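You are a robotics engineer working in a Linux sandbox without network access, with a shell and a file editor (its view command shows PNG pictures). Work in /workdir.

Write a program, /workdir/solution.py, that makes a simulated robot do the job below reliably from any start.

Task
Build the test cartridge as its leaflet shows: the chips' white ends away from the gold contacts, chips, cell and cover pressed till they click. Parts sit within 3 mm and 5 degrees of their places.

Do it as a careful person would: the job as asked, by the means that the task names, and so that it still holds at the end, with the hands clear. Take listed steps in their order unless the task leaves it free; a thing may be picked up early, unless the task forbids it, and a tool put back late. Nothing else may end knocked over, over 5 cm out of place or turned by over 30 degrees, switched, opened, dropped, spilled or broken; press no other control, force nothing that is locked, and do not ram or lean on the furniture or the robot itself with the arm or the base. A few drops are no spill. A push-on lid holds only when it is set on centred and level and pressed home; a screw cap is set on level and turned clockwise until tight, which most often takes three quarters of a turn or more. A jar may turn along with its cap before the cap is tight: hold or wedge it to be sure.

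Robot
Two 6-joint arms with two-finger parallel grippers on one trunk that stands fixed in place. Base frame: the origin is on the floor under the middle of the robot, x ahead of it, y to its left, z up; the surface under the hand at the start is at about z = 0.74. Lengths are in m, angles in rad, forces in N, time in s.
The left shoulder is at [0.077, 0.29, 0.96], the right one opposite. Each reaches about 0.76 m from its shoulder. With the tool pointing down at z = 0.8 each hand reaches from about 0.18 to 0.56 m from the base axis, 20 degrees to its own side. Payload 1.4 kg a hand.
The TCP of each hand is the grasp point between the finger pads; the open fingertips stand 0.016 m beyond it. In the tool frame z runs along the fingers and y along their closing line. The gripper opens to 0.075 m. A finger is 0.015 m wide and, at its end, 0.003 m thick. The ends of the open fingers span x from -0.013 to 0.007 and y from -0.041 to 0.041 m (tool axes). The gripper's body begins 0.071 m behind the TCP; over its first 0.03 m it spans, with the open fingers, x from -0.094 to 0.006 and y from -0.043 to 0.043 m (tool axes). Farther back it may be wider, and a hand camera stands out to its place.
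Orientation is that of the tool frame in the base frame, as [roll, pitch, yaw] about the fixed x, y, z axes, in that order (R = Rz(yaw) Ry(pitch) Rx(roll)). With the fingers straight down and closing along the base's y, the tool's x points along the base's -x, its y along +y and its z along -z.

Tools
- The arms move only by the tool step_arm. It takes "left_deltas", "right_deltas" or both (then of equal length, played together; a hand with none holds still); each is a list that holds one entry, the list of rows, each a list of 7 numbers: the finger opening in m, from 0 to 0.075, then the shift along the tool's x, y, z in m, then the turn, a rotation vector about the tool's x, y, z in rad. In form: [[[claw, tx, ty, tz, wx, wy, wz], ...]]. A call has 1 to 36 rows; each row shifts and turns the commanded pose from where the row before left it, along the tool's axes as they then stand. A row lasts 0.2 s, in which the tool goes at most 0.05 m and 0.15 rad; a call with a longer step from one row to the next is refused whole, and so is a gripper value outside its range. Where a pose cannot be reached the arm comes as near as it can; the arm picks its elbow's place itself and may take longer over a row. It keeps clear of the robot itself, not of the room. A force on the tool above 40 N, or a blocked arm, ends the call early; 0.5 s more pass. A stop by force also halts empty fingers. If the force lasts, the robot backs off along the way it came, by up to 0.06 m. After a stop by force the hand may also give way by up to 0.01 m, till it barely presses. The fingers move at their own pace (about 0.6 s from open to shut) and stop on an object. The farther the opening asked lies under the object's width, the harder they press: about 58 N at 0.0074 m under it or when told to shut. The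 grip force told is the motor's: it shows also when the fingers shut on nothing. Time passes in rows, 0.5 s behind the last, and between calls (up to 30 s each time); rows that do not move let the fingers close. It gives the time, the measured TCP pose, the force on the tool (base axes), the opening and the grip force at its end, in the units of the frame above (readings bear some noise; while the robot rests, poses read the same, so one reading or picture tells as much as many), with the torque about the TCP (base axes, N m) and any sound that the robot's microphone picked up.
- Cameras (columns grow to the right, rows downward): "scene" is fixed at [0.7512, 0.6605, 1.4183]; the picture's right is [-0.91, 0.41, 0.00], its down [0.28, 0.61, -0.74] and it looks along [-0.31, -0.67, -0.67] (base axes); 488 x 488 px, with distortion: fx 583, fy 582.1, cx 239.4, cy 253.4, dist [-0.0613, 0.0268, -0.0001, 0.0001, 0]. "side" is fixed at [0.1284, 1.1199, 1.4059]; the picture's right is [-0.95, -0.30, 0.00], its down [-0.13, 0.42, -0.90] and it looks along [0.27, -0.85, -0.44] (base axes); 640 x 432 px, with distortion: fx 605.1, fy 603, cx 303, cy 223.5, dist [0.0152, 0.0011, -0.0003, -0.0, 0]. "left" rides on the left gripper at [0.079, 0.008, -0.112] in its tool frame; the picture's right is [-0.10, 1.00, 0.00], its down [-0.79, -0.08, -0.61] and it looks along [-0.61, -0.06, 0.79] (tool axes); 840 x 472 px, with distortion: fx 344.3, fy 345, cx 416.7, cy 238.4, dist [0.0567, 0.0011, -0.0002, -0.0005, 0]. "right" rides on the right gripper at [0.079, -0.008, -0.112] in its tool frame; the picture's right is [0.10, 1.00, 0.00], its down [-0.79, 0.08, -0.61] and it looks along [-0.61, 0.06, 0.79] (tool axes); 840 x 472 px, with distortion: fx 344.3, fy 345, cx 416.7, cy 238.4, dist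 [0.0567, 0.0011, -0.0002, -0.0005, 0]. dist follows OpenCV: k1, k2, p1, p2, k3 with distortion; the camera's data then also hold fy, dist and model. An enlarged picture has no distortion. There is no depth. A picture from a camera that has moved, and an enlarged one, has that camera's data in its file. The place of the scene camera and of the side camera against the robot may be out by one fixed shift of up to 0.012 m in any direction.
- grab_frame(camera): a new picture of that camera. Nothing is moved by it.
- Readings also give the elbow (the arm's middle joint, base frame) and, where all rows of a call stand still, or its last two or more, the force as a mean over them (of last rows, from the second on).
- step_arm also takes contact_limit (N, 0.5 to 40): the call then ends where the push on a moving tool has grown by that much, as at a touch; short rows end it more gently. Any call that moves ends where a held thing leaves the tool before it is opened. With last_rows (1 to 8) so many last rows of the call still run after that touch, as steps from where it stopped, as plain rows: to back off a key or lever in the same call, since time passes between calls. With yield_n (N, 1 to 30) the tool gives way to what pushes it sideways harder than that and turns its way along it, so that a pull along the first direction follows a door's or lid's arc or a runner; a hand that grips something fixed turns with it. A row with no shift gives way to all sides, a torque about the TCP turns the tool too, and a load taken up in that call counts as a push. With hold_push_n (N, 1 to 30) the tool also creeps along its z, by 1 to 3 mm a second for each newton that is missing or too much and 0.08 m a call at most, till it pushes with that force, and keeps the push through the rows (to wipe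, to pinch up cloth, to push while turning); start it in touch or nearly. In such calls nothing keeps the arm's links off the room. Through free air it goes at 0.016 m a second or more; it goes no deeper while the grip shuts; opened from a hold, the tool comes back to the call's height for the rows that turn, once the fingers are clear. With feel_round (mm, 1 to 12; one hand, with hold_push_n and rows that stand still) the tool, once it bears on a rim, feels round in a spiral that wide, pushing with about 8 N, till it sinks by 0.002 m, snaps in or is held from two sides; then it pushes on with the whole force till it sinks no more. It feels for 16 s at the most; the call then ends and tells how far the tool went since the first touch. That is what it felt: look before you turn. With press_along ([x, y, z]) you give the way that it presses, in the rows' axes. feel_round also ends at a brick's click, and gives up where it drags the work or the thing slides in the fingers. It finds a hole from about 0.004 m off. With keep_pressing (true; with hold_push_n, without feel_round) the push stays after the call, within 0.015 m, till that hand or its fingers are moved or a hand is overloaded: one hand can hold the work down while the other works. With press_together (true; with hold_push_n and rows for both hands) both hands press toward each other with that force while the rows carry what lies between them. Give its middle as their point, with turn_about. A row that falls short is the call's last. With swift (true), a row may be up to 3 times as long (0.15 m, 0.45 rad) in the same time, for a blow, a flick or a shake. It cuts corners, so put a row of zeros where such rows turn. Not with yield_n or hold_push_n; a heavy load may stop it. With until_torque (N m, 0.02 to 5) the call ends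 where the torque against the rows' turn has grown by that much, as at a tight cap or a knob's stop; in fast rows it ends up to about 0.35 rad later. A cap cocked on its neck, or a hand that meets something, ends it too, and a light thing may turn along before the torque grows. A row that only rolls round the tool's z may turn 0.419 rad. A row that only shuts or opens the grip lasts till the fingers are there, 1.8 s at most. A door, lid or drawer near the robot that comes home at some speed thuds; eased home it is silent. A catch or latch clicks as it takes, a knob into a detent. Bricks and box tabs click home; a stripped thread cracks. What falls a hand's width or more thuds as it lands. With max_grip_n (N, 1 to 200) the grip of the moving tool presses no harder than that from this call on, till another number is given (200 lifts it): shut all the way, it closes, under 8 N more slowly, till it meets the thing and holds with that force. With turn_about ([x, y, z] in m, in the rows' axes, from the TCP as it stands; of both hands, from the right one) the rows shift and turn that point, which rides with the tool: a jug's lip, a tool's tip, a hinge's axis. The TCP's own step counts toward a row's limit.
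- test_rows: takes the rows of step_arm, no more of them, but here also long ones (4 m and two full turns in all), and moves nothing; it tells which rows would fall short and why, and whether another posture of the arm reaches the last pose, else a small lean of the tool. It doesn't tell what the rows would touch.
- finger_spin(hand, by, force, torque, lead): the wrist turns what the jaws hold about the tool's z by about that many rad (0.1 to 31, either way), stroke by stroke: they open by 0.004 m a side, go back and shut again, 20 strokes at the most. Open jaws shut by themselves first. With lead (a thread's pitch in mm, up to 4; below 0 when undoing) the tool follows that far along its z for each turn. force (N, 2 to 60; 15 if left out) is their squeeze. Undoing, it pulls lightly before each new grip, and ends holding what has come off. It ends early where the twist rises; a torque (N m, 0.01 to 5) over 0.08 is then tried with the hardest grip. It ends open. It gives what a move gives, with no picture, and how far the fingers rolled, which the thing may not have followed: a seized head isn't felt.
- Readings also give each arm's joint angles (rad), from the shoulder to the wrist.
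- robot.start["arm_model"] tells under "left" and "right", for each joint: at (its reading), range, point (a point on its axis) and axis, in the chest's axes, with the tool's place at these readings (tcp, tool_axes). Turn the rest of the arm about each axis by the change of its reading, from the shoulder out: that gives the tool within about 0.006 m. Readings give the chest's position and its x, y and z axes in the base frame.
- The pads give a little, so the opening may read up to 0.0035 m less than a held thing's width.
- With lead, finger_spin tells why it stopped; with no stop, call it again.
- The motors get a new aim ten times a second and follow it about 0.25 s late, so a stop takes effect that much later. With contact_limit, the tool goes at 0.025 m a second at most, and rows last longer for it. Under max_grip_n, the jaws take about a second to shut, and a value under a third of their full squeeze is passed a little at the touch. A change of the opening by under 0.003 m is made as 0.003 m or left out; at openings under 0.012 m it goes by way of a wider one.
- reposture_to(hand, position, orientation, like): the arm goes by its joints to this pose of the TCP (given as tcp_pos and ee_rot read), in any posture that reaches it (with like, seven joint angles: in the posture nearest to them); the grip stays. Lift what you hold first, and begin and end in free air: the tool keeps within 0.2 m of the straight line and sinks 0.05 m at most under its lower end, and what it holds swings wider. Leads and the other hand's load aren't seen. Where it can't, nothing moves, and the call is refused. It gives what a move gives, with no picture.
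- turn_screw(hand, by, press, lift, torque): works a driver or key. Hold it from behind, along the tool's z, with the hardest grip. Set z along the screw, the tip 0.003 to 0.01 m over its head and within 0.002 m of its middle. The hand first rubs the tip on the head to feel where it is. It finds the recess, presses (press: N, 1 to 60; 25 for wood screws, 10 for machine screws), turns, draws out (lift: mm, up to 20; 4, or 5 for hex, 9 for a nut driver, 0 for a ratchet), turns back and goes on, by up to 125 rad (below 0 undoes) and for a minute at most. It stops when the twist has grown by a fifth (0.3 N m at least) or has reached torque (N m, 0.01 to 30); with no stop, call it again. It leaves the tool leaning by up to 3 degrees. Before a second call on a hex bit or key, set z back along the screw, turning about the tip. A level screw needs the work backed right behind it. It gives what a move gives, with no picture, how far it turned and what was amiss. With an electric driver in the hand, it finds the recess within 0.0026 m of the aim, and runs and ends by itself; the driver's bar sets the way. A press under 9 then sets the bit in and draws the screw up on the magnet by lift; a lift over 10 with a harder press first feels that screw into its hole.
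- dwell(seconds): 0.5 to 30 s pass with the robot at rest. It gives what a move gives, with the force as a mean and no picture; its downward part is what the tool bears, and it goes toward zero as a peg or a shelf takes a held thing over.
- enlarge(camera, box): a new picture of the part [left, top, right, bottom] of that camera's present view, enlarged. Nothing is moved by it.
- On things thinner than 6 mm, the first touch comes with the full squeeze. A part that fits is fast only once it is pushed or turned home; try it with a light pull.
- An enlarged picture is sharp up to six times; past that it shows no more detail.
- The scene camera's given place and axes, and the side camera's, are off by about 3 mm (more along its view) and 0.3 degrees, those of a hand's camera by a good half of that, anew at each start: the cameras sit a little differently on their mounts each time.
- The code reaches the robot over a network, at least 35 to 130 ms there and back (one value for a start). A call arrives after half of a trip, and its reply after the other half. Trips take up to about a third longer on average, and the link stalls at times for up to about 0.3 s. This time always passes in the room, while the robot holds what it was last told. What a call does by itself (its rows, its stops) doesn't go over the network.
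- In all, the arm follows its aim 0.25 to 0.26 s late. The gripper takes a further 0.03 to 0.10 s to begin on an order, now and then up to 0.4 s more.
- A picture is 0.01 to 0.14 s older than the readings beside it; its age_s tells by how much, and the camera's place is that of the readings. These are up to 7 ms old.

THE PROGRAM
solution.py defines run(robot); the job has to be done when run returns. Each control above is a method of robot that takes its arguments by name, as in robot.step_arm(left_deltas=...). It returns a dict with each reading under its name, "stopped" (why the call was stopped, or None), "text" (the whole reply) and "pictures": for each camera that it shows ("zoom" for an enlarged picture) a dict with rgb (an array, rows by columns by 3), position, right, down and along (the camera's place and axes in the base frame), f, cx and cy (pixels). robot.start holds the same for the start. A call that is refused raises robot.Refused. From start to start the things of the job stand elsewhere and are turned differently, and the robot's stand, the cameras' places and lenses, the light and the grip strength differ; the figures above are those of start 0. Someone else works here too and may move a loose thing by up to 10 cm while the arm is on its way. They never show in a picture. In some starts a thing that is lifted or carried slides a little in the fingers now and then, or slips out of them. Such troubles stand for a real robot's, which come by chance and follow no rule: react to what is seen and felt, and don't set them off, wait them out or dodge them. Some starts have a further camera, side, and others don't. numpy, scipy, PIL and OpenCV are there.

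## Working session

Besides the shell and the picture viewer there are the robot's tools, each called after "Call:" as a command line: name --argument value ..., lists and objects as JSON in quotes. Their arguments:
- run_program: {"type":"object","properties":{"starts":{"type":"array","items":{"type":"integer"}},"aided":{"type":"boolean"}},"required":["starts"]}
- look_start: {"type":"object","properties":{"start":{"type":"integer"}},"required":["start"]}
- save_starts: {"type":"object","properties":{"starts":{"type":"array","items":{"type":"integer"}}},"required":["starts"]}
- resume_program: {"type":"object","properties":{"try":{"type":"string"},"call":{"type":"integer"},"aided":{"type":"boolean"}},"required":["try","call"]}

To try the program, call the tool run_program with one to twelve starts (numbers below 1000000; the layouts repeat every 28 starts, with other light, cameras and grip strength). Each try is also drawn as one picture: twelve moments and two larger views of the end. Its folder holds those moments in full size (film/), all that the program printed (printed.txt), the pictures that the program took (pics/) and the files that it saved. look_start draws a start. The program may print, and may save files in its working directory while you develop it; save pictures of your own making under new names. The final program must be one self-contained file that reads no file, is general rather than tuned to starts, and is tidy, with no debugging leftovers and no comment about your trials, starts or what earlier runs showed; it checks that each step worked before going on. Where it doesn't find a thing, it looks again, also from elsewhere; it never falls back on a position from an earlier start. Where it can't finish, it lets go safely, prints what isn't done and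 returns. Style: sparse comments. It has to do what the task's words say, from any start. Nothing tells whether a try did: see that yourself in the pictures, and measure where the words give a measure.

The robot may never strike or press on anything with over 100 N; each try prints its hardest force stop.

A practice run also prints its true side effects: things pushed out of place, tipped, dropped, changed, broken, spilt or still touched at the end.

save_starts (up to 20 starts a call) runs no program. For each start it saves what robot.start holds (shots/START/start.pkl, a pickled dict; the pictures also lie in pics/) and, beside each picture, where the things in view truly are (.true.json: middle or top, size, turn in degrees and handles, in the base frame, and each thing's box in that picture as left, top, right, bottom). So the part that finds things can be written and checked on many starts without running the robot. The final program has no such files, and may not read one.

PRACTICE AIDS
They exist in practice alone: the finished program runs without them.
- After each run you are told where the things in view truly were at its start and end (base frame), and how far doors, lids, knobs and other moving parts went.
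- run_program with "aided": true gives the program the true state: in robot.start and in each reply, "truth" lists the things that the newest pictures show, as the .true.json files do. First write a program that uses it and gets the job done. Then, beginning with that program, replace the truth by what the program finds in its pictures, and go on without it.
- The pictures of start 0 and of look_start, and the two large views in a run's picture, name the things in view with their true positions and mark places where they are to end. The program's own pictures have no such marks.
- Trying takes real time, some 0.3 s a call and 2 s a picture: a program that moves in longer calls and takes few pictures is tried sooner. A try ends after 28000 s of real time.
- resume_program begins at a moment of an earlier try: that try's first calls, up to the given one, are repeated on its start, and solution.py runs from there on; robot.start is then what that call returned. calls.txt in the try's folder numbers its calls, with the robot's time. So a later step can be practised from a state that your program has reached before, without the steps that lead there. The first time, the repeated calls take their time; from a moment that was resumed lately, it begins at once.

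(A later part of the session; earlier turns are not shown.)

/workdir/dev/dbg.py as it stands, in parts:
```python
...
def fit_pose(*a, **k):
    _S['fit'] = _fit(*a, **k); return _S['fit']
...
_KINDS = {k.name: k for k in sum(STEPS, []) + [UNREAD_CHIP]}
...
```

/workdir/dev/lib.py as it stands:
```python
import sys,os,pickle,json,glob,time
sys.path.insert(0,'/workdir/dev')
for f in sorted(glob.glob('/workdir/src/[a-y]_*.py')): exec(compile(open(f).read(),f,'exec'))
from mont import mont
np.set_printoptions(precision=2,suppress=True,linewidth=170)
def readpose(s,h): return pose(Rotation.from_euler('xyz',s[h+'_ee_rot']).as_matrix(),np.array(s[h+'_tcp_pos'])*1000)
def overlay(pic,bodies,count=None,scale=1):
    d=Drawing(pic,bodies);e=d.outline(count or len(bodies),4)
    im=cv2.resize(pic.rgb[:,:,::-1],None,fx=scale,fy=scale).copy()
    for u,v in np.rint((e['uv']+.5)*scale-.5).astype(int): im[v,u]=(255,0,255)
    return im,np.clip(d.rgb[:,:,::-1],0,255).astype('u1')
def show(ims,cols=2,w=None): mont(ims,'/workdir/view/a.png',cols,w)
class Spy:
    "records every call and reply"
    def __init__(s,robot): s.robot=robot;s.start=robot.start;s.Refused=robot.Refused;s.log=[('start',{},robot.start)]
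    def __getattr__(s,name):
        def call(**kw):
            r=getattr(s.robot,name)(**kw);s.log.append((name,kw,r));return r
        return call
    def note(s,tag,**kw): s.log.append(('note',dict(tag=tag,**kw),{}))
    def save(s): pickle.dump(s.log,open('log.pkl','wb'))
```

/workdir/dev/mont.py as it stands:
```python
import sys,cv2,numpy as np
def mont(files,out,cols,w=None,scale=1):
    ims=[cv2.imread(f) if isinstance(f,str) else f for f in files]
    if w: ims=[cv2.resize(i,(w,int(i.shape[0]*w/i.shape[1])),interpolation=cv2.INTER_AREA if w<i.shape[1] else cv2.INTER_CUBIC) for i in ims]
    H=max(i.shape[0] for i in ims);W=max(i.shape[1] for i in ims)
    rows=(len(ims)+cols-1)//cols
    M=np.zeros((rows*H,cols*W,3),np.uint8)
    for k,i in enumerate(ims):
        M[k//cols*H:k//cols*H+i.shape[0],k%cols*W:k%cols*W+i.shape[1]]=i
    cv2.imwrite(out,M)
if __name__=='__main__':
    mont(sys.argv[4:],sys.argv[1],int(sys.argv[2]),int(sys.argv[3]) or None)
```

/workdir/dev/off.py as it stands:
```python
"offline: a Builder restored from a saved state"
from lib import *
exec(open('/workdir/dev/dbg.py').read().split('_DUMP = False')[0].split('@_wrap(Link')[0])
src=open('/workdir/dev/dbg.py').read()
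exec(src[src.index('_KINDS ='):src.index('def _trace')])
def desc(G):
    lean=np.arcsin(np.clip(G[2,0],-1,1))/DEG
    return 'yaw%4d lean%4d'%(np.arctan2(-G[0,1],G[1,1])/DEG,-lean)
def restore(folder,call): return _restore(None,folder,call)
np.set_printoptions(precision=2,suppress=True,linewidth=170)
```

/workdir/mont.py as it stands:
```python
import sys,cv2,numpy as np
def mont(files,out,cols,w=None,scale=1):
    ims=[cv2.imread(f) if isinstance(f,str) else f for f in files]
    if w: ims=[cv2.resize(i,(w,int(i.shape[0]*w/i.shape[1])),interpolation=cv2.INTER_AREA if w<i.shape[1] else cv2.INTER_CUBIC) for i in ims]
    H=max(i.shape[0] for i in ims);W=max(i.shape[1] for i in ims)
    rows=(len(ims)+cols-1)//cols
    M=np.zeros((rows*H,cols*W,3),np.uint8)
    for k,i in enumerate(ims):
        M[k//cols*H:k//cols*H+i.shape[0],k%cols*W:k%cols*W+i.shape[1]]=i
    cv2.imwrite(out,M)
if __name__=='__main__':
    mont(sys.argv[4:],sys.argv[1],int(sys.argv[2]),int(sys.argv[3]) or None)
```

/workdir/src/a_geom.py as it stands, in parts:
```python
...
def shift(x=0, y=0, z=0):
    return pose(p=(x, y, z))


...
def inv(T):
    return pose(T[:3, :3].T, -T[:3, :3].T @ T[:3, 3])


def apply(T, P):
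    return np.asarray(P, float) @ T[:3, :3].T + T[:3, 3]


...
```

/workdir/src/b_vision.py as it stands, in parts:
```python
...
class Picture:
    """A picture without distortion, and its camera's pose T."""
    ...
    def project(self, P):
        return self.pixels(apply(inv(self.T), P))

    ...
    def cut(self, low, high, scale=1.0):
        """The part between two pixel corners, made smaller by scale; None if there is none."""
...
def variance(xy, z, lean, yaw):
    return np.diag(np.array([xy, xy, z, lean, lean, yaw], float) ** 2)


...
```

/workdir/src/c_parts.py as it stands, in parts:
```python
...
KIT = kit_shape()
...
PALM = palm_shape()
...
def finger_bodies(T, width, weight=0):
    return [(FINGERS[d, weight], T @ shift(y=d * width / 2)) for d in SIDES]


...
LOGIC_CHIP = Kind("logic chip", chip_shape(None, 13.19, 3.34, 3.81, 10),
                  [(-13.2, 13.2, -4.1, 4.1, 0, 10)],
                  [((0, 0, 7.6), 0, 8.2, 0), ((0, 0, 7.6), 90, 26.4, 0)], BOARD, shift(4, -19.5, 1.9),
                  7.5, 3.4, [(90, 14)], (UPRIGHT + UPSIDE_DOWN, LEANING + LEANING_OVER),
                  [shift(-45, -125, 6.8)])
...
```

```bash
cd /workdir && cut -c1-170 runs/020_start4/printed.txt | head -130
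```

```text
[  2] mount left [ 1.4  2.  -0.1]
[  4] mount right [-0.6  1.8 -0. ]
[  5] kit [514.8  21.9 751. ] yaw -0 tilt 0 -0.0
[  6] search left [ 315.3  139.4 1005.6] yaw -0 tilt 160
[  7] look left wide [-8.8  6.  -2.   2.3  0.2 -1.7] 0.85 501
[  8] FOUND bottom shell [499.8  21.9 751. ] yaw -0 tilt 0
[  9] FOUND board [563.  207.3 762.7] yaw -0 tilt 0
[ 10] FOUND logic chip [ 469.4 -101.9  757.9] yaw -1 tilt 0
[ 11] FOUND coin cell [ 470.3 -173.1  760. ] yaw -0 tilt 1
[ 12] FOUND cover [ 589.7 -131.8  751.3] yaw 166 tilt 0
[ 12] identify cover [ 583.2 -139.6  751. ] True (0.4s)
[ 13] FOUND picture chip [425.9 124.5 750.8] yaw -9 tilt 0
[ 13] identify program chip [425.4 123.8 751. ] True (0.7s)
[ 14] identify program chip [ 624.  -130.9  740. ] False (2.2s)
[ 15] FOUND memory chip [424.2 206.5 751.8] yaw -30 tilt 1
[ 15] identify program chip [421.2 206.6 751. ] True (0.6s)
[ 16] identify program chip [423.4 206.6 751. ] False (1.8s)
[ 17] identify program chip [424.5 125.  751. ] False (2.0s)
[ 19] search right [ 314.3 -128.9 1006.8] yaw 1 tilt 160
[ 20] look right wide [-9.8  1.8 -2.2 -2.  -1.1  2.1] 0.88 615
[ 21] identify program chip [423.2 123.4 751. ] False (2.2s)
[ 22] identify program chip [423.9 207.3 751. ] False (2.0s)
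[ 23] FOUND program chip [555.2 287.4 753.8] yaw -166 tilt 0
[ 23] identify program chip [558.9 287.9 751. ] True (2.0s)
[ 23] PICK board [563.  207.3 762.7] yaw -0 tilt 0 t=27 real=70
[ 27]   close left w 38 [566.9 208.3 782.5] yaw -90 tilt 155
[ 29]   home 1  [ 0.1  0.   2.2  0.3  0.1 -0.1] look 0.91
[ 32]   gripped 37.4 [-1.  -0.6 -0.9  0.2  0.1 -0.1]
[ 34] INSERT board [562.3 206.1 775.4] yaw -0 tilt 0 t=50 real=98
[ 51]   home 7 [1.  0.8 3.2] [-0.6 -0.1 -1.4] [ 0.5 -0.1  0.8] [ 1.4 -0.3 -0.3] [-2.   0.6 -0.4] [-0.5  0.7  1.8] [ 0.6  0.  -1.9  0.1 -0.1 -0.1] look 0.83
[ 53]   misfit [ 1.  -0.2  0.2] [ 0.4 -0.8 -0.2 -0.2 -0.1 -0.1] True
[ 56] PICK picture chip [425.9 124.5 750.8] yaw -9 tilt 0 t=71 real=168
[ 59]   close left w 15.8 [424.7 124.1 770.3] yaw -9 tilt 160
[ 63]   home 2 [1.2 0.7 3.1] [-0.2  0.3 -1.6  0.1  0.1  0. ] look 0.78
[ 66]   gripped 14.7 [-0.4  0.8  0.1  0.1  0.2 -0. ]
[ 68] INSERT picture chip [424.9 124.7 766.8] yaw -10 tilt 1 t=84 real=194
[ 75]   home 2 [1.1 0.3 2.1] [ 0.1  0.3  0.5 -0.2  0.1 -0.1] look 0.82
[ 77]   misfit [0.2 5.  0.1] [ 0.1  0.1  5.  -0.1 -0.1 -0. ] True
[ 80]   find picture chip True [ -0.7   0.    0.6  -0.  -13.9  -0.1] 0.89 322
[ 80] misfit [ 1.1  5.4 14. ] [ -0.6   0.1   5.6  -0.1 -14.   -0.1] False
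Trouble: the picture chip does not sit in its place
[ 80] RECOVER t=95 real=235
[ 82] misfit [ 1.1  5.4 14. ] [ -0.6   0.1   5.6  -0.1 -14.   -0.1] False
[ 82] PICK picture chip [503.6  43.5 765.5] yaw 0 tilt 14 t=101 real=245
[ 85]   close left w 36.5 [498.7  46.  787.1] yaw -90 tilt 155
[ 91]   home 3 [0.  1.7 3.7] [ 0.6 -2.3 -1.3] [ 0.7  0.8 -0.7 -0.1  0.2 -0.2] look 0.79
[ 94]   gripped 35.4 [-0.1  0.2  0.3 -0.1  0.2 -0.2]
[ 96]   look left zoom [0. 0. 0. 0. 0. 0.] 0.08 175
[ 96] INSERT picture chip [499.5  43.8 778.6] yaw -0 tilt 14 t=116 real=288
[ 98]   look left wide [-0.1 -1.9  0.3  0.1 -0.  -0.2] 0.52 529
[ 99]   look left zoom [0. 0. 0. 0. 0. 0.] 0.09 160
Trouble: the place for the picture chip is not to be seen
[ 99] RECOVER t=119 real=300
[100]   SET_ASIDE picture chip [504.3  41.8 801.8] yaw 0 tilt 0 t=120 real=304
[102]     STOP stopped in row 11 (left hand): the force on the tool changed by as much as was asked; the 
[105] search left [394.5  22.2 901.4] yaw 0 tilt 175
[107] FOUND picture chip [440.7  21.5 760.1] yaw 90 tilt 2
[107] identify picture chip [446.8  11.2 751. ] True (2.0s)
[107] PICK memory chip [424.2 206.5 751.8] yaw -30 tilt 1 t=132 real=332
[110]   close left w 15.8 [423.8 206.6 770.6] yaw -31 tilt 160
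[116]   home 3 [2.  1.2 1.7] [-1.8  0.3  0.7] [ 0.2  0.  -0.8 -0.2  0.  -0. ] look 0.76
[119]   gripped 14.7 [-1.7 -0.8 -0.6 -0.3  0.1 -0. ]
[121] INSERT memory chip [424.9 203.  764.8] yaw -30 tilt 1 t=149 real=367
[123]   look left wide [ 1.1  1.   0.5 -0.  -0.2 -0.1] 0.44 677
[124]   look left zoom [0. 0. 0. 0. 0. 0.] 0.14 442
Trouble: the place for the memory chip is not to be seen
[124] RECOVER t=154 real=383
[125]   SET_ASIDE memory chip [504.8  21.2 801. ] yaw -0 tilt 0 t=156 real=386
[127]     STOP stopped in row 14 (left hand): the force on the tool changed by as much as was asked; the 
[130] search left [486.1 126.8 897.7] yaw -0 tilt 170
[131] look left wide [-1.   0.4 -0.1 -0.1 -0.1  0.1] 0.54 585
[132] identify memory chip [508.1  19.6 751. ] False (1.5s)
[133] identify memory chip [490.  -21.4 751. ] False (1.7s)
[134] identify memory chip [459.3  32.9 751. ] False (1.7s)
[135] FOUND memory chip [544.8 125.4 750.1] yaw -15 tilt 1
[135] identify memory chip [540.3 124.6 751. ] True (0.5s)
[135] PICK memory chip [544.8 125.4 750.1] yaw -15 tilt 1 t=166 real=426
[137]   look left wide [0. 0. 0. 0. 0. 0.] 0.32 552
[138]   close left w 15.8 [541.5 126.  771.1] yaw -15 tilt 160
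[140]   home 1  [-0.7 -0.2  0.8 -0.1  0.1 -0.3] look 0.73
[143]   gripped 14.7 [-0.6 -0.6  0.5 -0.1  0.  -0.4]
[145] INSERT memory chip [543.5 125.1 763.4] yaw -15 tilt 1 t=181 real=450
[147]   look left wide [ 0.3  0.   0.1  0.  -0.1 -0.1] 0.44 655
[148]   look left zoom [0. 0. 0. 0. 0. 0.] 0.15 475
Trouble: the place for the memory chip is not to be seen
[148] RECOVER t=184 real=460
[149]   SET_ASIDE memory chip [504.3  19.5 803.2] yaw -0 tilt 0 t=186 real=463
[151]     STOP stopped in row 15 (left hand): the force on the tool changed by as much as was asked; the 
[154] search left [484.1 126.8 897.5] yaw -0 tilt 170
[155] look left wide [-0.6 -0.  -0.2 -0.1 -0.   0. ] 0.53 572
[156] identify memory chip [508.3  20.6 751. ] False (1.4s)
[157] identify memory chip [490.  -21.1 751. ] False (1.6s)
[158] identify memory chip [459.1  33.1 751. ] False (1.7s)
[159] FOUND memory chip [546.6 125.9 749.9] yaw -15 tilt 1
[159] identify memory chip [542.3 125.  751. ] True (0.6s)
[159] PICK memory chip [546.6 125.9 749.9] yaw -15 tilt 1 t=196 real=505
[161]   look left wide [0. 0. 0. 0. 0. 0.] 0.32 524
[162]   close left w 15.8 [543.2 126.5 771.1] yaw -15 tilt 160
[166]   home 2 [-0.6  2.6  0.8] [ 0.1  0.9 -0.3 -0.3 -0.   0.1] look 0.72
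[169]   gripped 14.7 [ 0.1  0.7 -0.9 -0.2  0.1  0.1]
[171] LAY_DOWN memory chip [545.5 126.3 763.9] yaw -16 tilt 1 t=213 real=529
[173]   look left wide [0. 0. 0. 0. 0. 0.] 0.40 564
[176]   look left wide [ 0.  -1.1  0.8 -0.  -0.2  0. ] 0.42 614
[180] PICK memory chip [543.7 126.8 751. ] yaw -30 tilt 0 t=220 real=549
[182]   look left wide [0. 0. 0. 0. 0. 0.] 0.39 545
[183]   look left zoom [ 0.1 -0.6  0.8  0.  -0.1 -0.1] 0.47 369
[183]   close left w 15.8 [541.9 127.9 770.8] yaw -30 tilt 160
[187]   home 2 [0.3 1.3 1.7] [-1.2  0.4 -0.4 -0.2 -0.1 -0.1] look 0.71
[190]   gripped 14.7 [-0.5 -0.2 -0.1 -0.2 -0.1 -0.2]
[192] INSERT memory chip [543.3 126.9 764.8] yaw -30 tilt 0 t=230 real=573
[194]   look left wide [ 0.9  0.7  0.2  0.  -0.1 -0.1] 0.44 664
[195]   look left zoom [0. 0. 0. 0. 0. 0.] 0.14 426
Trouble: the place for the memory chip is not to be seen
[195] RECOVER t=233 real=582
[196]   SET_ASIDE memory chip [505.   22.5 801.2] yaw -0 tilt 0 t=234 real=585
[198]     STOP stopped in row 14 (left hand): the force on the tool changed by as much as was asked; the 
[201] search left [483.5 127.1 896.5] yaw -0 tilt 170
[202] look left wide [-0.6 -0.1 -0.1 -0.  -0.1 -0.1] 0.52 583
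[203] identify memory chip [508.1  19.8 751. ] False (1.3s)
[204] identify memory chip [489.7 -21.1 751. ] False (1.5s)
[205] identify memory chip [458.9  33.3 751. ] False (1.6s)
[206] FOUND memory chip [546.  126.5 750.5] yaw -15 tilt 1
[206] identify memory chip [541.1 126.1 751. ] True (0.4s)
[206] PICK memory chip [546.  126.5 750.5] yaw -15 tilt 1 t=245 real=624
[208]   look left wide [0. 0. 0. 0. 0. 0.] 0.33 548
[209]   close left w 15.8 [542.4 127.3 771. ] yaw -15 tilt 160
[213]   home 2 [-0.8  0.9  0.2] [ 0.3  0.3  1.8  0.1 -0.2 -0.1] look 0.74
[216]   gripped 14.7 [ 0.4 -0.1 -0.3  0.  -0.2 -0.2]
[218] LAY_DOWN memory chip [543.8 127.5 765. ] yaw -15 tilt 0 t=261 real=643
[220]   look left wide [0. 0. 0. 0. 0. 0.] 0.40 577
```

View /workdir/runs/020_start4/film.png

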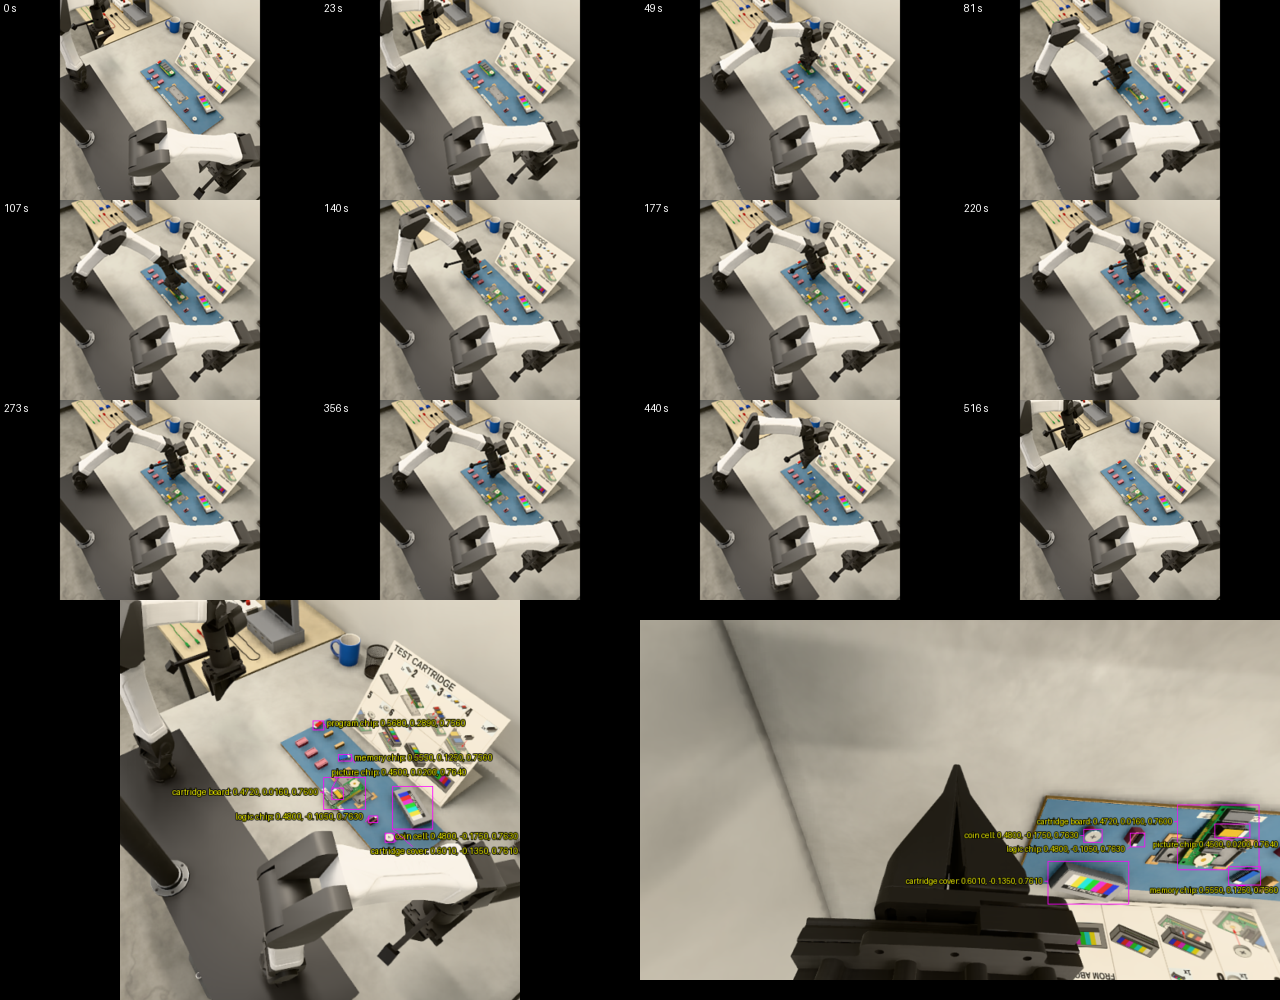

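```bash
cd /workdir && cut -c1-190 runs/020_start0/printed.txt | sed -n '17,175p'
```

```text
[ 16] FOUND program chip [520.1 335.1 739.7] yaw -134 tilt 0
[ 16] identify program chip [522.6 338.3 740. ] True (0.7s)
[ 16] PICK board [584.8 205.8 763.2] yaw -0 tilt 0 t=12 real=41
[ 19]   close left w 38 [587.9 207.  782.3] yaw -90 tilt 155
[ 25]   home 3 [-0.1  1.3 -1.8] [0.7 0.3 3.3] [ 0.   0.4  0.9  0.2 -0.3  0. ] look 0.91
[ 28]   gripped 37.2 [-0.   0.7 -0.2  0.2 -0.2  0.1]
[ 30] INSERT board [584.6 205.1 775.7] yaw -0 tilt 0 t=35 real=69
[ 39]   home 3 [1.  0.6 1.3] [-0.6  0.5  1. ] [ 0.2  0.3 -0.   0.1 -0.1 -0. ] look 0.82
[ 41]   misfit [ 0.3 -0.   0.1] [ 0.1  0.2 -0.   0.  -0.1 -0. ] True
[ 44] PICK program chip [520.1 335.1 739.7] yaw -134 tilt 0 t=49 real=102
[ 47]   find program chip True [ 0.6  1.1  4.5 -0.3 -0.6  0.2] 0.78 239
[ 47]   close left w 36.5 [521.  335.9 763.3] yaw -44 tilt 176
[ 53]   home 3 [-0.2  0.1  5.2] [1.4 1.1 0.4] [ 1.   0.1 -0.5  0.3  0.1 -0. ] look 0.00
[ 56]   gripped 35.9 [1.2 1.  1.  0.2 0.  0.1]
[ 58] INSERT program chip [520.3 337.6 758.1] yaw -134 tilt 1 t=64 real=133
[ 63]   home 1  [0.3 0.2 2.8 0.  0.3 0.2] look 0.77
[ 65]   misfit [0.4 4.8 0.1] [ 0.4 -0.   4.8  0.   0.1  0.2] True
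[ 68]   find program chip True [-0.   0.   0.1  0.1  8.1  0.1] 0.89 423
[ 68] misfit [0.5 4.9 8.2] [0.3 0.  4.9 0.1 8.2 0.3] True
[ 68] PRESS program chip [525.4  65.9 764.8] yaw 0 tilt 8 t=77 real=171
[ 72]   home 1  [ 0.7 -0.   2.   0.5 -0.  -0.2] look 0.82
[ 73]   *** heard: snap
[ 73]   STOP stopped in row 12 (left hand): the force on the tool changed by as much as was asked; the 
[ 75]   find program chip True [ 0.1  0.1 -4.8 -0.5 -8.3  0.2] 0.86 287
[ 75] pressed [0.6 0.2 0.4]
[ 75] PICK big chip [412.8 173.6 750.2] yaw -80 tilt 180 t=90 real=197
[ 78]   close left w 36.5 [410.4 173.  759.3] yaw 10 tilt 175
[ 82]   home 2 [-1.5  1.6 -0.1] [ 0.7  0.1  0.6  0.3 -0.2  0.1] look 0.29
[ 85]   gripped 35.6 [ 0.7 -0.1 -0.7  0.2 -0.4  0.2]
[ 87] HAND_OVER big chip [409.6 171.8 768.3] yaw -80 tilt 179 t=105 real=229
[ 92]   look right wide [11.9  3.9 -4.4 -1.4  0.2  1.4] 0.81 925
[ 93]   read True big chip -> memory chip [  1.    1.7  -4.2 -22.8 177.   21.3]
Trouble: there is no way to turn the memory chip over
[ 94] RECOVER t=120 real=270
[ 97]   SET_ASIDE memory chip [363.5 -19.5 859.2] yaw 98 tilt 97 t=127 real=288
[ 99]     STOP stopped in row 15 (left hand): the force on the tool changed by as much as was asked; the 
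[103] search right [307.6 -10.5 904.7] yaw -0 tilt 175
[104] look right wide [  2.6 -11.8   0.9  -1.6   1.7   1.6] 0.92 494
[105] FOUND big chip [355.6 -10.9 750.2] yaw 45 tilt 180
[105] identify picture chip [354.  -11.4 740. ] True (0.7s)
[105] PICK big chip [355.6 -10.9 750.2] yaw 45 tilt 180 t=150 real=326
[109]   close left w 15.8 [355.1 -11.3 756.6] yaw 45 tilt 175
[113]   home 2 [ 1.3  0.8 -0.2] [ 0.3 -0.1 -0.9  0.2 -0.1  0.2] look 0.00
[116]   gripped 15.1 [ 0.4 -0.2  0.1  0.2 -0.2  0.2]
[118] HAND_OVER big chip [354.6 -10.8 764.9] yaw 45 tilt 180 t=171 real=368
[120]   look left zoom [ 1.5 -1.2 -3.6  0.3  0.1 -0.7] 0.88 251
[124]   read True big chip -> memory chip [-3.2  1.3  0.4 -0.5 -0.5  0.8]
[124]   close right w 36.5 [372.2 -66.8 856.6] yaw -81 tilt 114
[126]   home 1  [ 0.7  1.   0.1 -0.1  0.4 -0.2] look 0.00
[129]   gripped 35.6 [ 0.9 -0.2  0.4 -0.4  0.5 -0.3]
[133] INSERT memory chip [369.4 -45.  856.2] yaw 50 tilt 100 t=198 real=432
[140]   home 2 [-1.4  2.   1.2] [ 0.1 -0.   0.6  0.2  0.  -0.1] look 0.81
[142]   misfit [0.8 5.  0.1] [ 0.8 -0.2  5.  -0.1  0.  -0.2] True
[145] misfit [0.8 4.9 0.4] [ 0.8 -0.   4.9  0.1  0.4 -0.3] True
[145] PRESS memory chip [525.8  19.8 764.8] yaw -0 tilt 0 t=214 real=487
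[154]   home 3 [2.1 1.3 1.6] [ 0.9 -0.8 -0.5] [-0.9 -0.1  0.   0.1  0.1 -0.1] look 0.79
[155]   STOP stopped in row 11 (left hand): the force on the tool changed by as much as was asked; the 
[157]   find memory chip True [  0.    0.4  -0.2  -0.4 -13.5   0.4] 0.81 554
[157]   misfit [ 1.4  4.5 13.1] [  0.8   0.4   4.6  -0.3 -13.1   0.1] True
[163]   home 3 [ 0.6  2.  -2. ] [-0.6  0.9 -0.1] [ 0.5 -0.  -0.5  0.2  0.2 -0. ] look 0.80
[164]   STOP stopped in row 12 (left hand): the force on the tool changed by as much as was asked; the 
[166]   misfit [ 1.3  4.5 12.7] [  0.8   0.5   4.6  -0.1 -12.7   0.2] True
[174]   home 4 [-0.1  0.5 -4. ] [-1.   0.6 -0.8] [ 1.2 -0.4  0.9] [ 0.3  0.3 -0.8  0.1 -0.  -0.1] look 0.79
[175]   *** heard: snap
[177]   find memory chip True [-0.3 -0.3 -4.5 -0.2 12.5  0.5] 0.86 321
[177] pressed [0.7 0.2 0.3]
[177] PICK big chip [409.4 -61.2 749.7] yaw -69 tilt 180 t=255 real=589
[181]   find big chip True [-3.3  0.5  2.5  3.3 -9.  -0.1] 0.66 365
[181]   close right w 36.5 [404.3 -61.4 758.9] yaw 21 tilt 166
[183]   find big chip True [ 2.6 -0.2 -1.2 -3.3  8.8 -0. ] 0.87 806
[187]   home 3 [-5.2  2.9  3.6] [ 0.3 -0.4  3.4] [-0.7  0.1  0.4 -0.1 -0.   0.1] look 0.00
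[190]   gripped 35.6 [-0.4  0.1 -0.9  0.1 -0.4  0.1]
[192]   look right zoom [-4.6  1.7  4.1  0.1  0.7  0.3] 0.82 202
[192] HAND_OVER big chip [404.5 -58.9 769.2] yaw -68 tilt 179 t=275 real=629
Trouble: there is no way to turn the big chip over
[192] RECOVER t=275 real=629
[193]   SET_ASIDE big chip [406.2 -60.3 787.5] yaw -69 tilt 179 t=276 real=631
[195]     STOP stopped in row 16 (right hand): the force on the tool changed by as much as was asked; the
[198] search right [342.9 -46.8 902.5] yaw 0 tilt 176
[200] FOUND big chip [392.9 -47.7 749.6] yaw 165 tilt 179
[200] identify picture chip [389.7 -47.9 740. ] True (0.6s)
[200] PICK big chip [392.9 -47.7 749.6] yaw 165 tilt 179 t=289 real=654
[203]   close right w 36.5 [392.5 -49.  756.6] yaw 75 tilt 175
[207]   home 2 [-1.   1.7 -0. ] [-0.4  0.4 -0.8  0.   0.3  0.3] look 0.00
[210]   gripped 35.6 [-1.  -0.4  0.2  0.   0.4  0.3]
[212] HAND_OVER big chip [394.8 -49.4 764.7] yaw 166 tilt 180 t=303 real=683
[215]   look right zoom [-1.2  2.4 -3.  -0.1  0.7  0.1] 0.69 636
[219]   read True big chip -> picture chip [   4.1    1.7    4.3  -44.5 -171.6   27.5]
Trouble: there is no way to turn the picture chip over
[220] RECOVER t=321 real=728
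[223]   SET_ASIDE picture chip [361.  -74.1 864.8] yaw -109 tilt 99 t=329 real=740
[225]     STOP stopped in row 17 (right hand): the force on the tool changed by as much as was asked; the
[228] search right [309.1 -82.  901. ] yaw -0 tilt 175
[230] FOUND big chip [354.5 -82.1 749.4] yaw 150 tilt 180
[230] identify picture chip [352.  -82.1 740. ] True (1.9s)
[230] PICK big chip [354.5 -82.1 749.4] yaw 150 tilt 180 t=346 real=779
[234]   find big chip True [ 0.1  0.4  0.5 -8.   4.3  0.2] 0.73 389
[238]   find big chip True [-0.8 -0.6  0.3  8.3 -4.3 -0.1] 0.78 527
[238]   close right w 36.5 [353.1 -83.5 757.5] yaw 60 tilt 170
[240]   home 1  [ 0.5  0.3 -0.4 -0.3 -0.2 -0.2] look 0.00
[243]   gripped 35.6 [ 0.6  0.6 -0.5 -0.4 -0.2 -0.2]
[245] HAND_OVER big chip [354.  -82.6 763.9] yaw 150 tilt 180 t=375 real=836
[251]   read True big chip -> picture chip [   2.5    0.5    0.6  -47.4 -171.4   26. ]
Trouble: there is no way to turn the picture chip over
[252] RECOVER t=391 real=861
[255]   SET_ASIDE picture chip [359.1 -76.8 865.4] yaw -109 tilt 98 t=400 real=871
[257]     STOP stopped in row 17 (right hand): the force on the tool changed by as much as was asked; the
[260] search right [310.  -84.4 901.9] yaw -1 tilt 175
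[262] FOUND big chip [356.9 -84.9 749.8] yaw -105 tilt 180
[262] identify picture chip [355.1 -85.5 740. ] True (0.5s)
[262] PICK big chip [356.9 -84.9 749.8] yaw -105 tilt 180 t=415 real=892
[269]   find big chip True [-1.2 -5.9 -0.7 -0.9  1.5 -0.4] 0.62 172
[273]   find big chip True [ -0.    7.3   1.7  -3.1 -10.3  -0.2] 0.70 380
[276]   close right w 36.5 [355.4 -83.6 757.2] yaw -16 tilt 179
[278]   find big chip True [ 0.2  0.   0.1  0.3 -0.3  0.2] 0.61 479
[280]   find big chip True [-0.2 -0.2 -0.2 -0.  -0.  -0.1] 0.60 475
[282]   find big chip True [-0.1  0.   0.  -0.1  0.1  0. ] 0.61 477
[282]   home 3 [1.3 0.2 0.4] [-1.5  0.4  0. ] [ 0.9 -0.4 -0.5  0.1 -0.1 -0.1] look 0.00
[284]   find big chip True [ 0.   0.1 -0.2 -0.  -0.1  0. ] 0.52 465
[285]   gripped 35.6 [ 0.5 -0.9  0.1  0.2  0.   0.2]
[287]   find big chip True [ 0.8 -0.9  0.4  3.   9.3  0.3] 0.78 630
[287] HAND_OVER big chip [356.3 -85.  764.4] yaw -105 tilt 180 t=452 real=940
Trouble: there is no way to turn the big chip over
[287] RECOVER t=452 real=940
[288]   SET_ASIDE big chip [356.4 -84.4 785.4] yaw -105 tilt 180 t=453 real=943
[290]     STOP stopped in row 17 (right hand): the force on the tool changed by as much as was asked; the
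[293] search right [309.9 -85.3 901.9] yaw 0 tilt 175
[295] FOUND big chip [357.  -82.4 750.3] yaw 44 tilt 180
[295] identify picture chip [355.3 -83.4 740. ] True (0.5s)
[295] PICK big chip [357.  -82.4 750.3] yaw 44 tilt 180 t=471 real=966
[299]   close left w 15.8 [356.7 -82.9 757. ] yaw 45 tilt 175
[303]   home 2 [1.4 0.6 1.2] [ 0.8  0.1  0.1  0.1 -0.  -0.2] look 0.00
[306]   gripped 15.1 [ 1.  -0.4 -0.3 -0.1 -0.1 -0.2]
[308] HAND_OVER big chip [355.5 -83.3 764.1] yaw 44 tilt 179 t=491 real=989
[314]   read True big chip -> picture chip [-3.3  2.1  1.4 -0.5 -0.4  0.6]
[314]   close right w 36.5 [372.3 -65.9 863.1] yaw -81 tilt 116
[316]   home 1  [-0.2 -1.2  0.9 -0.2  0.  -0.2] look 0.00
[319]   gripped 35.6 [-0.2 -0.  -0.9 -0.3  0.1 -0.4]
[323] INSERT picture chip [368.8 -44.1 861.9] yaw 55 tilt 99 t=519 real=1032
[332]   home 3 [-3.   2.2  1.4] [0.6 0.3 0. ] [-0.2 -0.1  0.4  0.1 -0.3  0.1] look 0.74
[334]   misfit [0.4 4.9 0.4] [ 0.4 -0.   4.9  0.3 -0.2  0. ] True
[337]   find picture chip True [-0.   0.  -0.   0.   7.5  0. ] 0.78 379
[337] misfit [0.5 4.9 7.3] [ 0.4 -0.   4.9  0.3  7.3  0.1] True
[337] PRESS picture chip [525.4  42.9 764.8] yaw -0 tilt 7 t=536 real=1078
[344]   home 2 [1.9 0.4 2.2] [ 0.9 -0.2  0.1 -0.2 -0.2 -0. ] look 0.81
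[345]   *** heard: snap
[345]   STOP stopped in row 12 (left hand): the force on the tool changed by as much as was asked; the 
[347]   find picture chip True [ 0.1  0.1 -4.8 -0.8 -7.3  0.2] 0.86 283
[347] pressed [0.5 0.1 0.5]
[347] PICK logic chip [ 491.1 -103.6  758.6] yaw -1 tilt 1 t=554 real=1104
[351]   close right w 26.4 [ 490.7 -107.   780.6] yaw 90 tilt 155
[353]   find logic chip True [-0.  -0.3  0.3  0.1  0.1 -0. ] 0.59 136
[355]   find logic chip True [-0.  -0.   0.   0.3  0.  -0.1] 0.55 128
[355]   home 2 [-3.2  4.4  3.2] [-0.1  0.6 -0.6 -0.2  0.2 -0. ] look 0.77
[357]   look right zoom [0. 0. 0. 0. 0. 0.] 0.31 69
[357]   find logic chip True [-0.1  0.4  0.4  0.   0.1  0.2] 0.60 158
[358]   gripped 25.5 [-0.   0.3  0.2 -0.1  0.1 -0.2]
[360]   find logic chip False [ 0.2 -0.   1.2  1.1 -1.5 -0.1] 0.46 134
[361] LAY_DOWN logic chip [ 490.  -104.2  771.8] yaw 0 tilt 6 t=572 real=1131
```

```bash
cd /workdir && cut -c1-190 runs/020_start0/printed.txt | sed -n '175,260p'; ls runs/020_start0/o3[5-9]* | head -30 | tr '\n' ' '
```

```text
[361] LAY_DOWN logic chip [ 490.  -104.2  771.8] yaw 0 tilt 6 t=572 real=1131
[370]   find logic chip True [ 0.5 -0.  -0.7 -0.4 -0.3 -0.1] 0.60 130
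[370] PICK logic chip [ 388.9 -115.6  739.3] yaw -15 tilt 0 t=581 real=1147
[374]   find logic chip True [-0.6 -1.1  0.   0.   0.  -0.2] 0.61 115
[374]   close left w 26.4 [ 389.  -114.   759.2] yaw -105 tilt 155
[376]   find logic chip True [-1.2 -0.7  0.1 -0.4  0.3  0. ] 0.56 162
[378]   find logic chip True [-0.4 -0.4  0.2 -0.  -0.1 -0. ] 0.57 167
[378]   home 2 [ 0.9  1.1 -1.8] [ 0.3  0.7  1.1  0.2 -0.1 -0.3] look 0.00
[380]   find logic chip True [ 0.4  0.1  0.2 -0.5  0.2 -0.1] 0.55 150
[381]   gripped 25.5 [-0.   0.5 -2.2  0.6 -0.3  0.1]
[383]   find logic chip False [-0.1 -0.1  0.6 -0.7 -0.  -0.3] 0.46 110
[384]   find logic chip True [-0.4 -0.8  0.3 -4.4  1.  -0.2] 0.57 115
[384] LAY_DOWN logic chip [ 388.  -117.6  753.2] yaw -15 tilt 5 t=598 real=1171
[387]   find logic chip False [-0.7  0.2  0.3  0.8  3.8 -0.3] 0.49 130
[388]   find logic chip True [ 0.1  0.  -0.   0.1 -0.4  0.3] 0.61 119
[394]   find logic chip True [-1.7 -1.3  1.2 -0.4  0.1 -0.6] 0.62 150
[394] PICK logic chip [ 388.  -118.9  741.2] yaw 75 tilt 0 t=609 real=1192
[397]   find logic chip True [-1.7 -1.1  1.4 -0.   0.2 -0.1] 0.59 117
[397]   close left w 26.4 [ 383.8 -119.3  762.6] yaw -16 tilt 156
[399]   find logic chip True [ 0.7  0.4 -1.2 -0.2 -0.5  0.1] 0.56 168
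[401]   find logic chip True [ 0.2  0.1 -0.2  0.   0.   0. ] 0.53 162
[401]   home 2 [-2.5 -0.1  0.8] [-0.5 -0.6 -1.3 -0.   0.2 -0.2] look 0.00
[403]   find logic chip True [ 0.7  0.3  0.1 -0.2 -0.5 -0.1] 0.56 176
[404]   gripped 25.5 [-0.5 -0.9  0.   0.1  0.6 -0.1]
[406]   find logic chip False [-0.5 -1.   0.4 -0.3 -0.3 -0.5] 0.49 131
[407]   find logic chip True [ 0.4 -1.2  0.  -1.3 -4.8 -0.2] 0.60 122
[407] LAY_DOWN logic chip [ 388.4 -117.9  753.4] yaw 74 tilt 5 t=619 real=1211
[410]   find logic chip False [-0.4  0.8  0.4  3.8  2.3 -0. ] 0.48 126
[411]   find logic chip True [ 0.1 -0.2 -0.2  0.2  0.   0.1] 0.61 122
Trouble: no grip on the logic chip suits its place
[417] RECOVER t=629 real=1229
[419] PICK logic chip [ 389.6 -119.1  742.3] yaw 30 tilt 0 t=635 real=1234
[422]   look left zoom [-3.3 -3.   3.9 -0.4  0.1 -0.4] 0.87 157
[422]   find logic chip True [-2.6 -2.5  1.8 -0.1 -0.5 -0.4] 0.60 118
[422]   close left w 26.4 [ 385.6 -119.1  764. ] yaw -61 tilt 155
[424]   find logic chip True [ 0.1  0.6 -2.5 -0.5  0.4 -0.4] 0.57 170
[426]   find logic chip True [ 0.9  1.  -0.1 -0.   0.   0.2] 0.55 171
[426]   home 2 [-2.  -0.9  1.9] [-0.5 -0.2 -0.3 -0.  -0.4  0. ] look 0.00
[428]   find logic chip True [-0.1 -0.9  0.  -0.5 -0.2 -0.1] 0.56 168
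[429]   gripped 25.5 [-0.7 -0.5 -0.2  0.3 -0.3  0.2]
[431]   find logic chip False [-0.7 -0.3  0.6 -0.5 -0.3 -0.2] 0.47 116
[432]   find logic chip True [-0.8 -2.  -0.1 -6.4  1.1 -5.7] 0.58 123
[432] INSERT logic chip [ 387.4 -118.   754. ] yaw 23 tilt 7 t=648 real=1254
[435]   find logic chip True [ 0.8  0.7  0.6  0.3 -4.5  5.4] 0.78 222
[439]   home 2 [-0.7  2.2 -1.8] [-0.2  0.1  1.3  0.2 -0.  -0.4] look 0.74
[441]   misfit [0.3 4.7 0.5] [ 0.3  0.1  4.7  0.3 -0.3 -0.2] True
[444]   find logic chip True [  2.2  -0.7   3.2  -1.2 -27.9  -0.5] 0.52 298
[444] misfit [ 4.1  7.3 28.2] [  2.5  -0.6   7.9  -0.8 -28.2  -0.6] False
Trouble: the logic chip does not sit in its place
[444] RECOVER t=661 real=1293
[446] PICK logic chip [527.4   0.8 767.8] yaw -1 tilt 28 t=667 real=1298
[449]   close right w 26.4 [513.8  -2.5 788.4] yaw 91 tilt 140
[453]   home 2 [-5.   3.9  3.4] [ 0.7 -0.6 -0.9 -0.3  0.3  0. ] look 0.73
[456]   gripped 25.5 [ 0.3  0.1 -0.1 -0.4  0.1 -0. ]
[458] INSERT logic chip [518.7  -1.2 781.3] yaw 1 tilt 29 t=681 real=1324
[467]   home 3 [-3.7  3.3  4.9] [-0.7  0.4 -0.5] [-0.3  0.3 -0.3 -0.2 -0.1  0.1] look 0.71
[469]   misfit [0.3 4.9 0.7] [-0.1  0.2  4.9 -0.6 -0.3 -0.1] True
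[472]   find logic chip False [-1.7 -1.8  1.5  0.3 17.   2. ] 0.23 72
[473]   find logic chip True [ 0.3 -0.5  2.6  5.  29.6 -0.8] 0.80 326
[473] misfit [ 2.   6.8 29.6] [ 0.2 -0.3  7.5  4.4 29.3 -0.7] False
Trouble: the logic chip does not sit in its place
[473] RECOVER t=696 real=1368
[475] PICK logic chip [525.2   1.1 767.4] yaw -1 tilt 30 t=703 real=1373
[482]   find logic chip True [-1.3 -0.2  1.1 -0.5  0.7 -0.3] 0.58 73
[482]   close left w 8.2 [517.2   1.5 782.2] yaw -0 tilt 135
[484]   find logic chip False [-1.8 -0.1  0.9 -0.4 -1.6 -1.9] 0.43 97
[485]   find logic chip True [-4.1  0.2 -1.5  1.  16.6 -1.5] 0.64 70
[487]   find logic chip False [ 0.4 -0.   1.7 -0.2  1.3  0.7] 0.33 59
[488]   find logic chip True [ 0.8 -0.1  2.4 -0.6 -3.5 -1. ] 0.59 28
[490]   find logic chip False [ 1.9  0.2 -1.4  0.6 -3.3  2.2] 0.39 99
[491]   home 3 [-0.2  0.8 -1.4] [ 1.9 -0.3  2. ] [-0.5  0.7  2.9 -0.2  0.2 -0.1] look 0.80
[493]   find logic chip False [-0.3  0.1 -0.2  0.5 -1.1 -0.4] 0.49 100
[496]   find logic chip False [ 0.3  0.2  0.1  0.6 -1.1  0.3] 0.44 112
[498]   gripped 18.7 [-0.7  1.2  2.8  0.5 -4.7  0.5]
Trouble: the fingers do not get round the logic chip
[498] RECOVER t=731 real=1427
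[500] PICK logic chip [521.4   1.1 765.3] yaw -3 tilt 48 t=737 real=1434
[503]   find logic chip False [-0.9 -0.3  1.7 -1.1  4.5 -1.2] 0.33 49
[504]   find logic chip True [ 1.8  0.3  0.2  0.5 -6.3  2.5] 0.55 33
[504]   close left w 8.2 [519.    1.3 781.7] yaw -0 tilt 146
[506]   find logic chip False [-0.6 -1.   0.3 -2.8 -0.5 -4.5] 0.45 71
[507]   find logic chip True [ 1.3  0.1  0.9 -0.2 -7.5  0.4] 0.74 46
[509]   find logic chip True [-0.8 -0.   0.1  0.2  1.1 -0.5] 0.52 101
[509]   home 2 [ 0.5  1.4 -1.7] [ 0.1 -0.6 -2.5 -0.4 -1.1  0.3] look 0.71
[511]   find logic chip True [-0.6  0.1  0.4 -0.  -1.4  0.1] 0.51 143
[513]   find logic chip True [-0.2  0.   0.4 -0.3  0.2  0.6] 0.50 123
runs/020_start0/o353_9.jpg runs/020_start0/o355_0.jpg runs/020_start0/o355_1.jpg runs/020_start0/o357_2.jpg runs/020_start0/o357_3.jpg runs/020_start0/o358_4.jpg runs/020_start0/o360_5.jpg runs/020_start0/o370_6.jpg runs/020_start0/o374_7.jpg runs/020_start0/o376_8.jpg runs/020_start0/o378_0.jpg runs/020_start0/o378_9.jpg runs/020_start0/o380_1.jpg runs/020_start0/o381_2.jpg runs/020_start0/o383_3.jpg runs/020_start0/o384_4.jpg runs/020_start0/o387_5.jpg runs/020_start0/o388_6.jpg runs/020_start0/o394_7.jpg runs/020_start0/o397_8.jpg runs/020_start0/o399_9.jpg 
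```

```bash
cd /workdir && rm -f view/a.png && python mont.py view/a.png 3 600 $(ls runs/020_start0/o3[5-9]*.jpg | head -12) && echo ok
```

```text
ok
```

View /workdir/view/a.png

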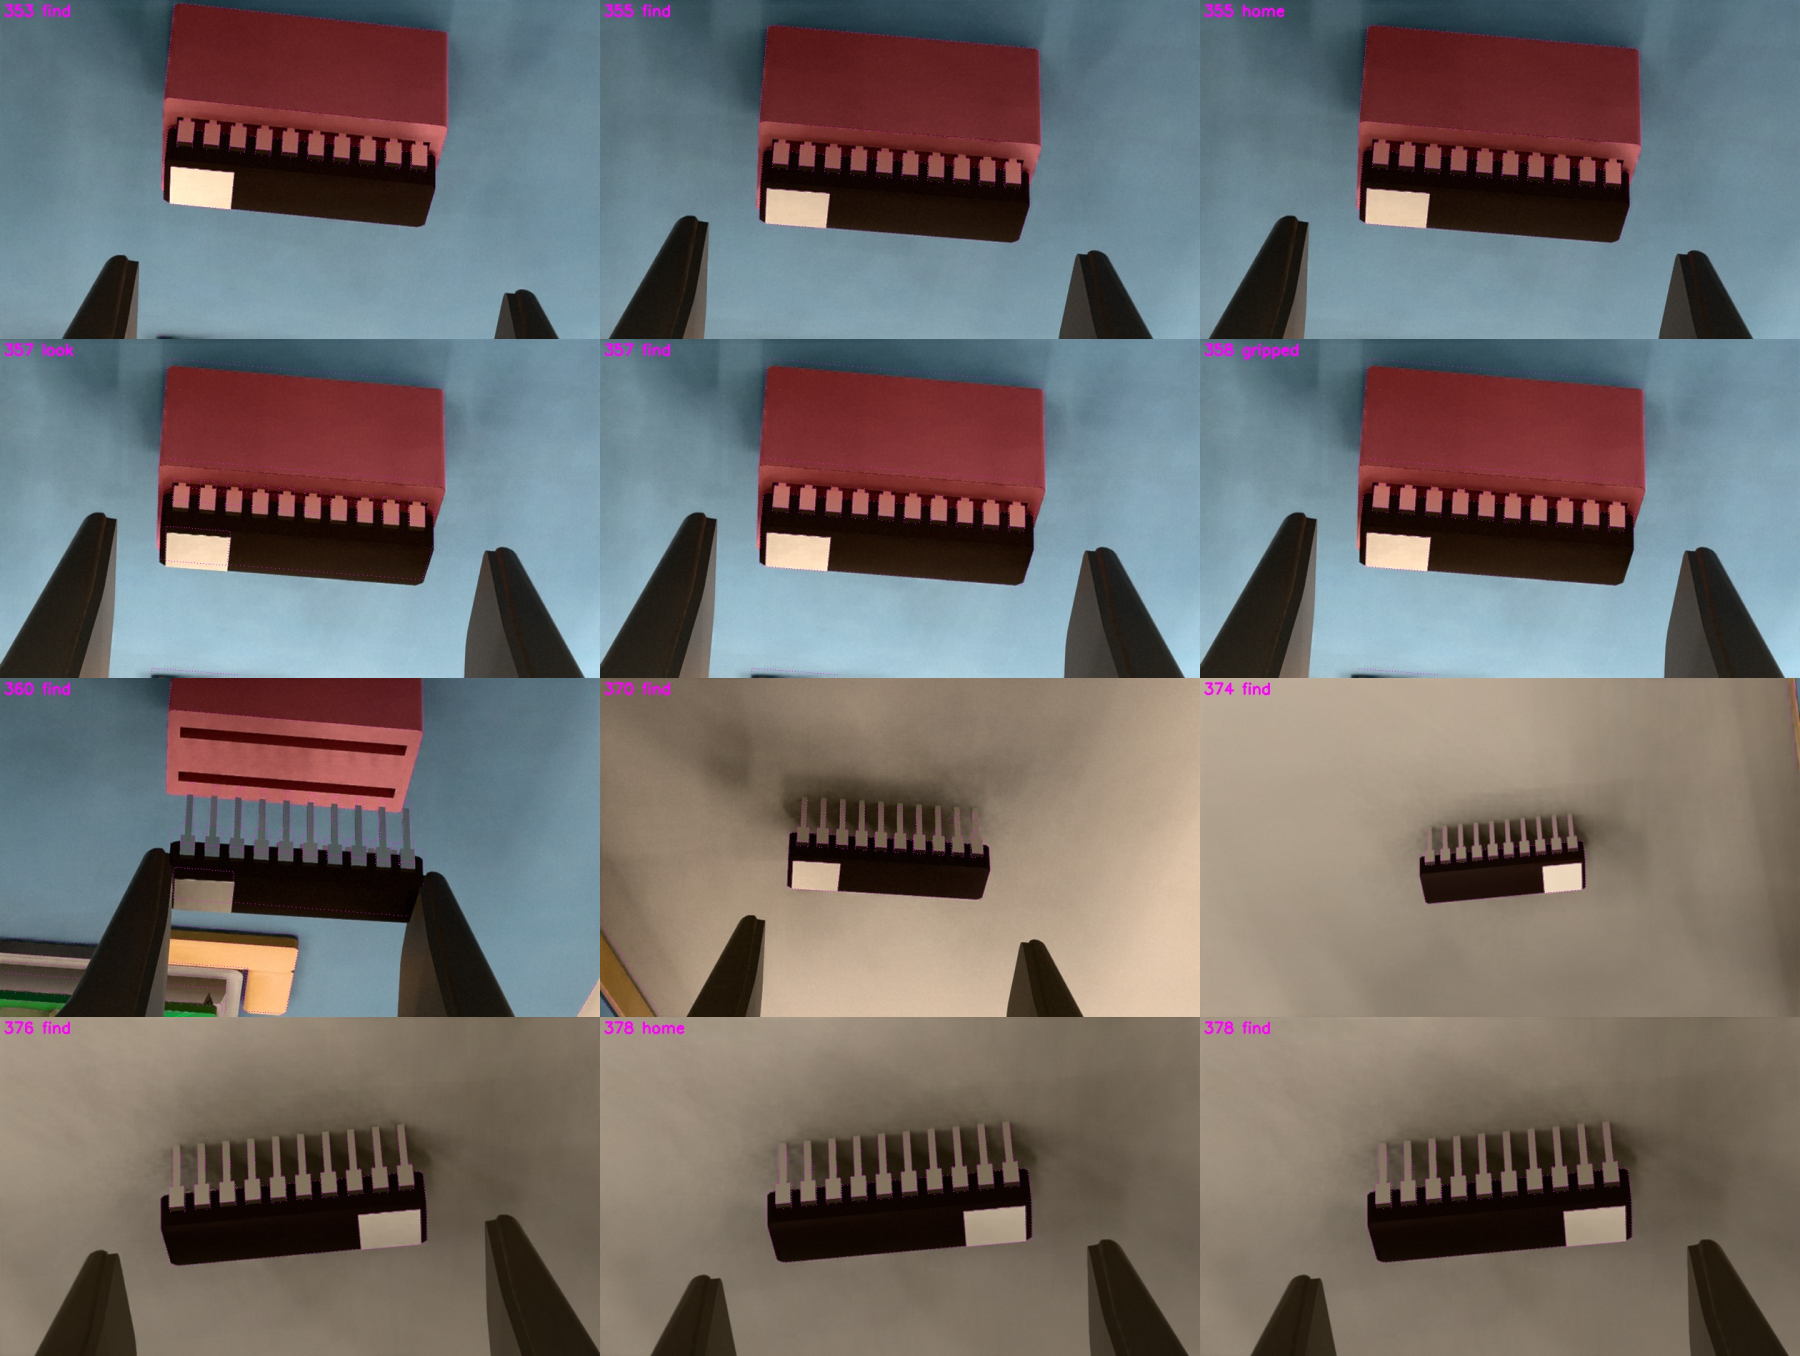

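```bash
cd /workdir/dev && cat >> off.py <<'EOF'
def load(path):
    d=pickle.load(open(path,'rb'));p=Picture.__new__(Picture);p.__dict__.update(d['pic']);d['pic']=p;return d
def others_of(st,but=None):
    B=[(KIT,st['kit'])]+[(_KINDS[n].shape,T) for n,T,b,h in st['parts'] if n!=but]
    for T,w in st['arms'].values(): B+=finger_bodies(T,w)+[(PALM,T)]
    return B
def refit(d,shape=None,T=None,spread=2,turning=4):
    k=_KINDS[d['name']];m=shift(*k.middle);T=d['T'] if T is None else T
    f=fit_pose([d['pic']],[(shape or k.shape,inv(m))],T@m,variance(spread,spread,turning,turning),others_of(d['state'],d['name']),[r for r in (12,6,3) if r<=2.5*spread]+[1.5,.8,.5]);f.T=f.T@inv(m);return f
EOF
python - <<'EOF'
from off import *
ims=[]
for n in (378,431):
    d=load(f'/workdir/runs/020_start0/d{n}_find.pkl');f=refit(d);print(f.score)
    pic=d['pic'];uv=pic.project(apply(f.T,LOGIC_CHIP.corners));c=pic.cut(uv.min(0)-15,uv.max(0)+15,2.2)
    c.rgb=cv2.resize(pic.cut(uv.min(0)-15,uv.max(0)+15).rgb,(c.w,c.h),interpolation=cv2.INTER_CUBIC)
    a,b=overlay(c,[(LOGIC_CHIP.shape,f.T)]+others_of(d['state'],'logic chip'),1);ims+=[(255*(a/255.)**.6).astype('u1'),b]
show(ims,2,900)
EOF
```

```text
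0.5706159759585405
0.46398184442390267
```

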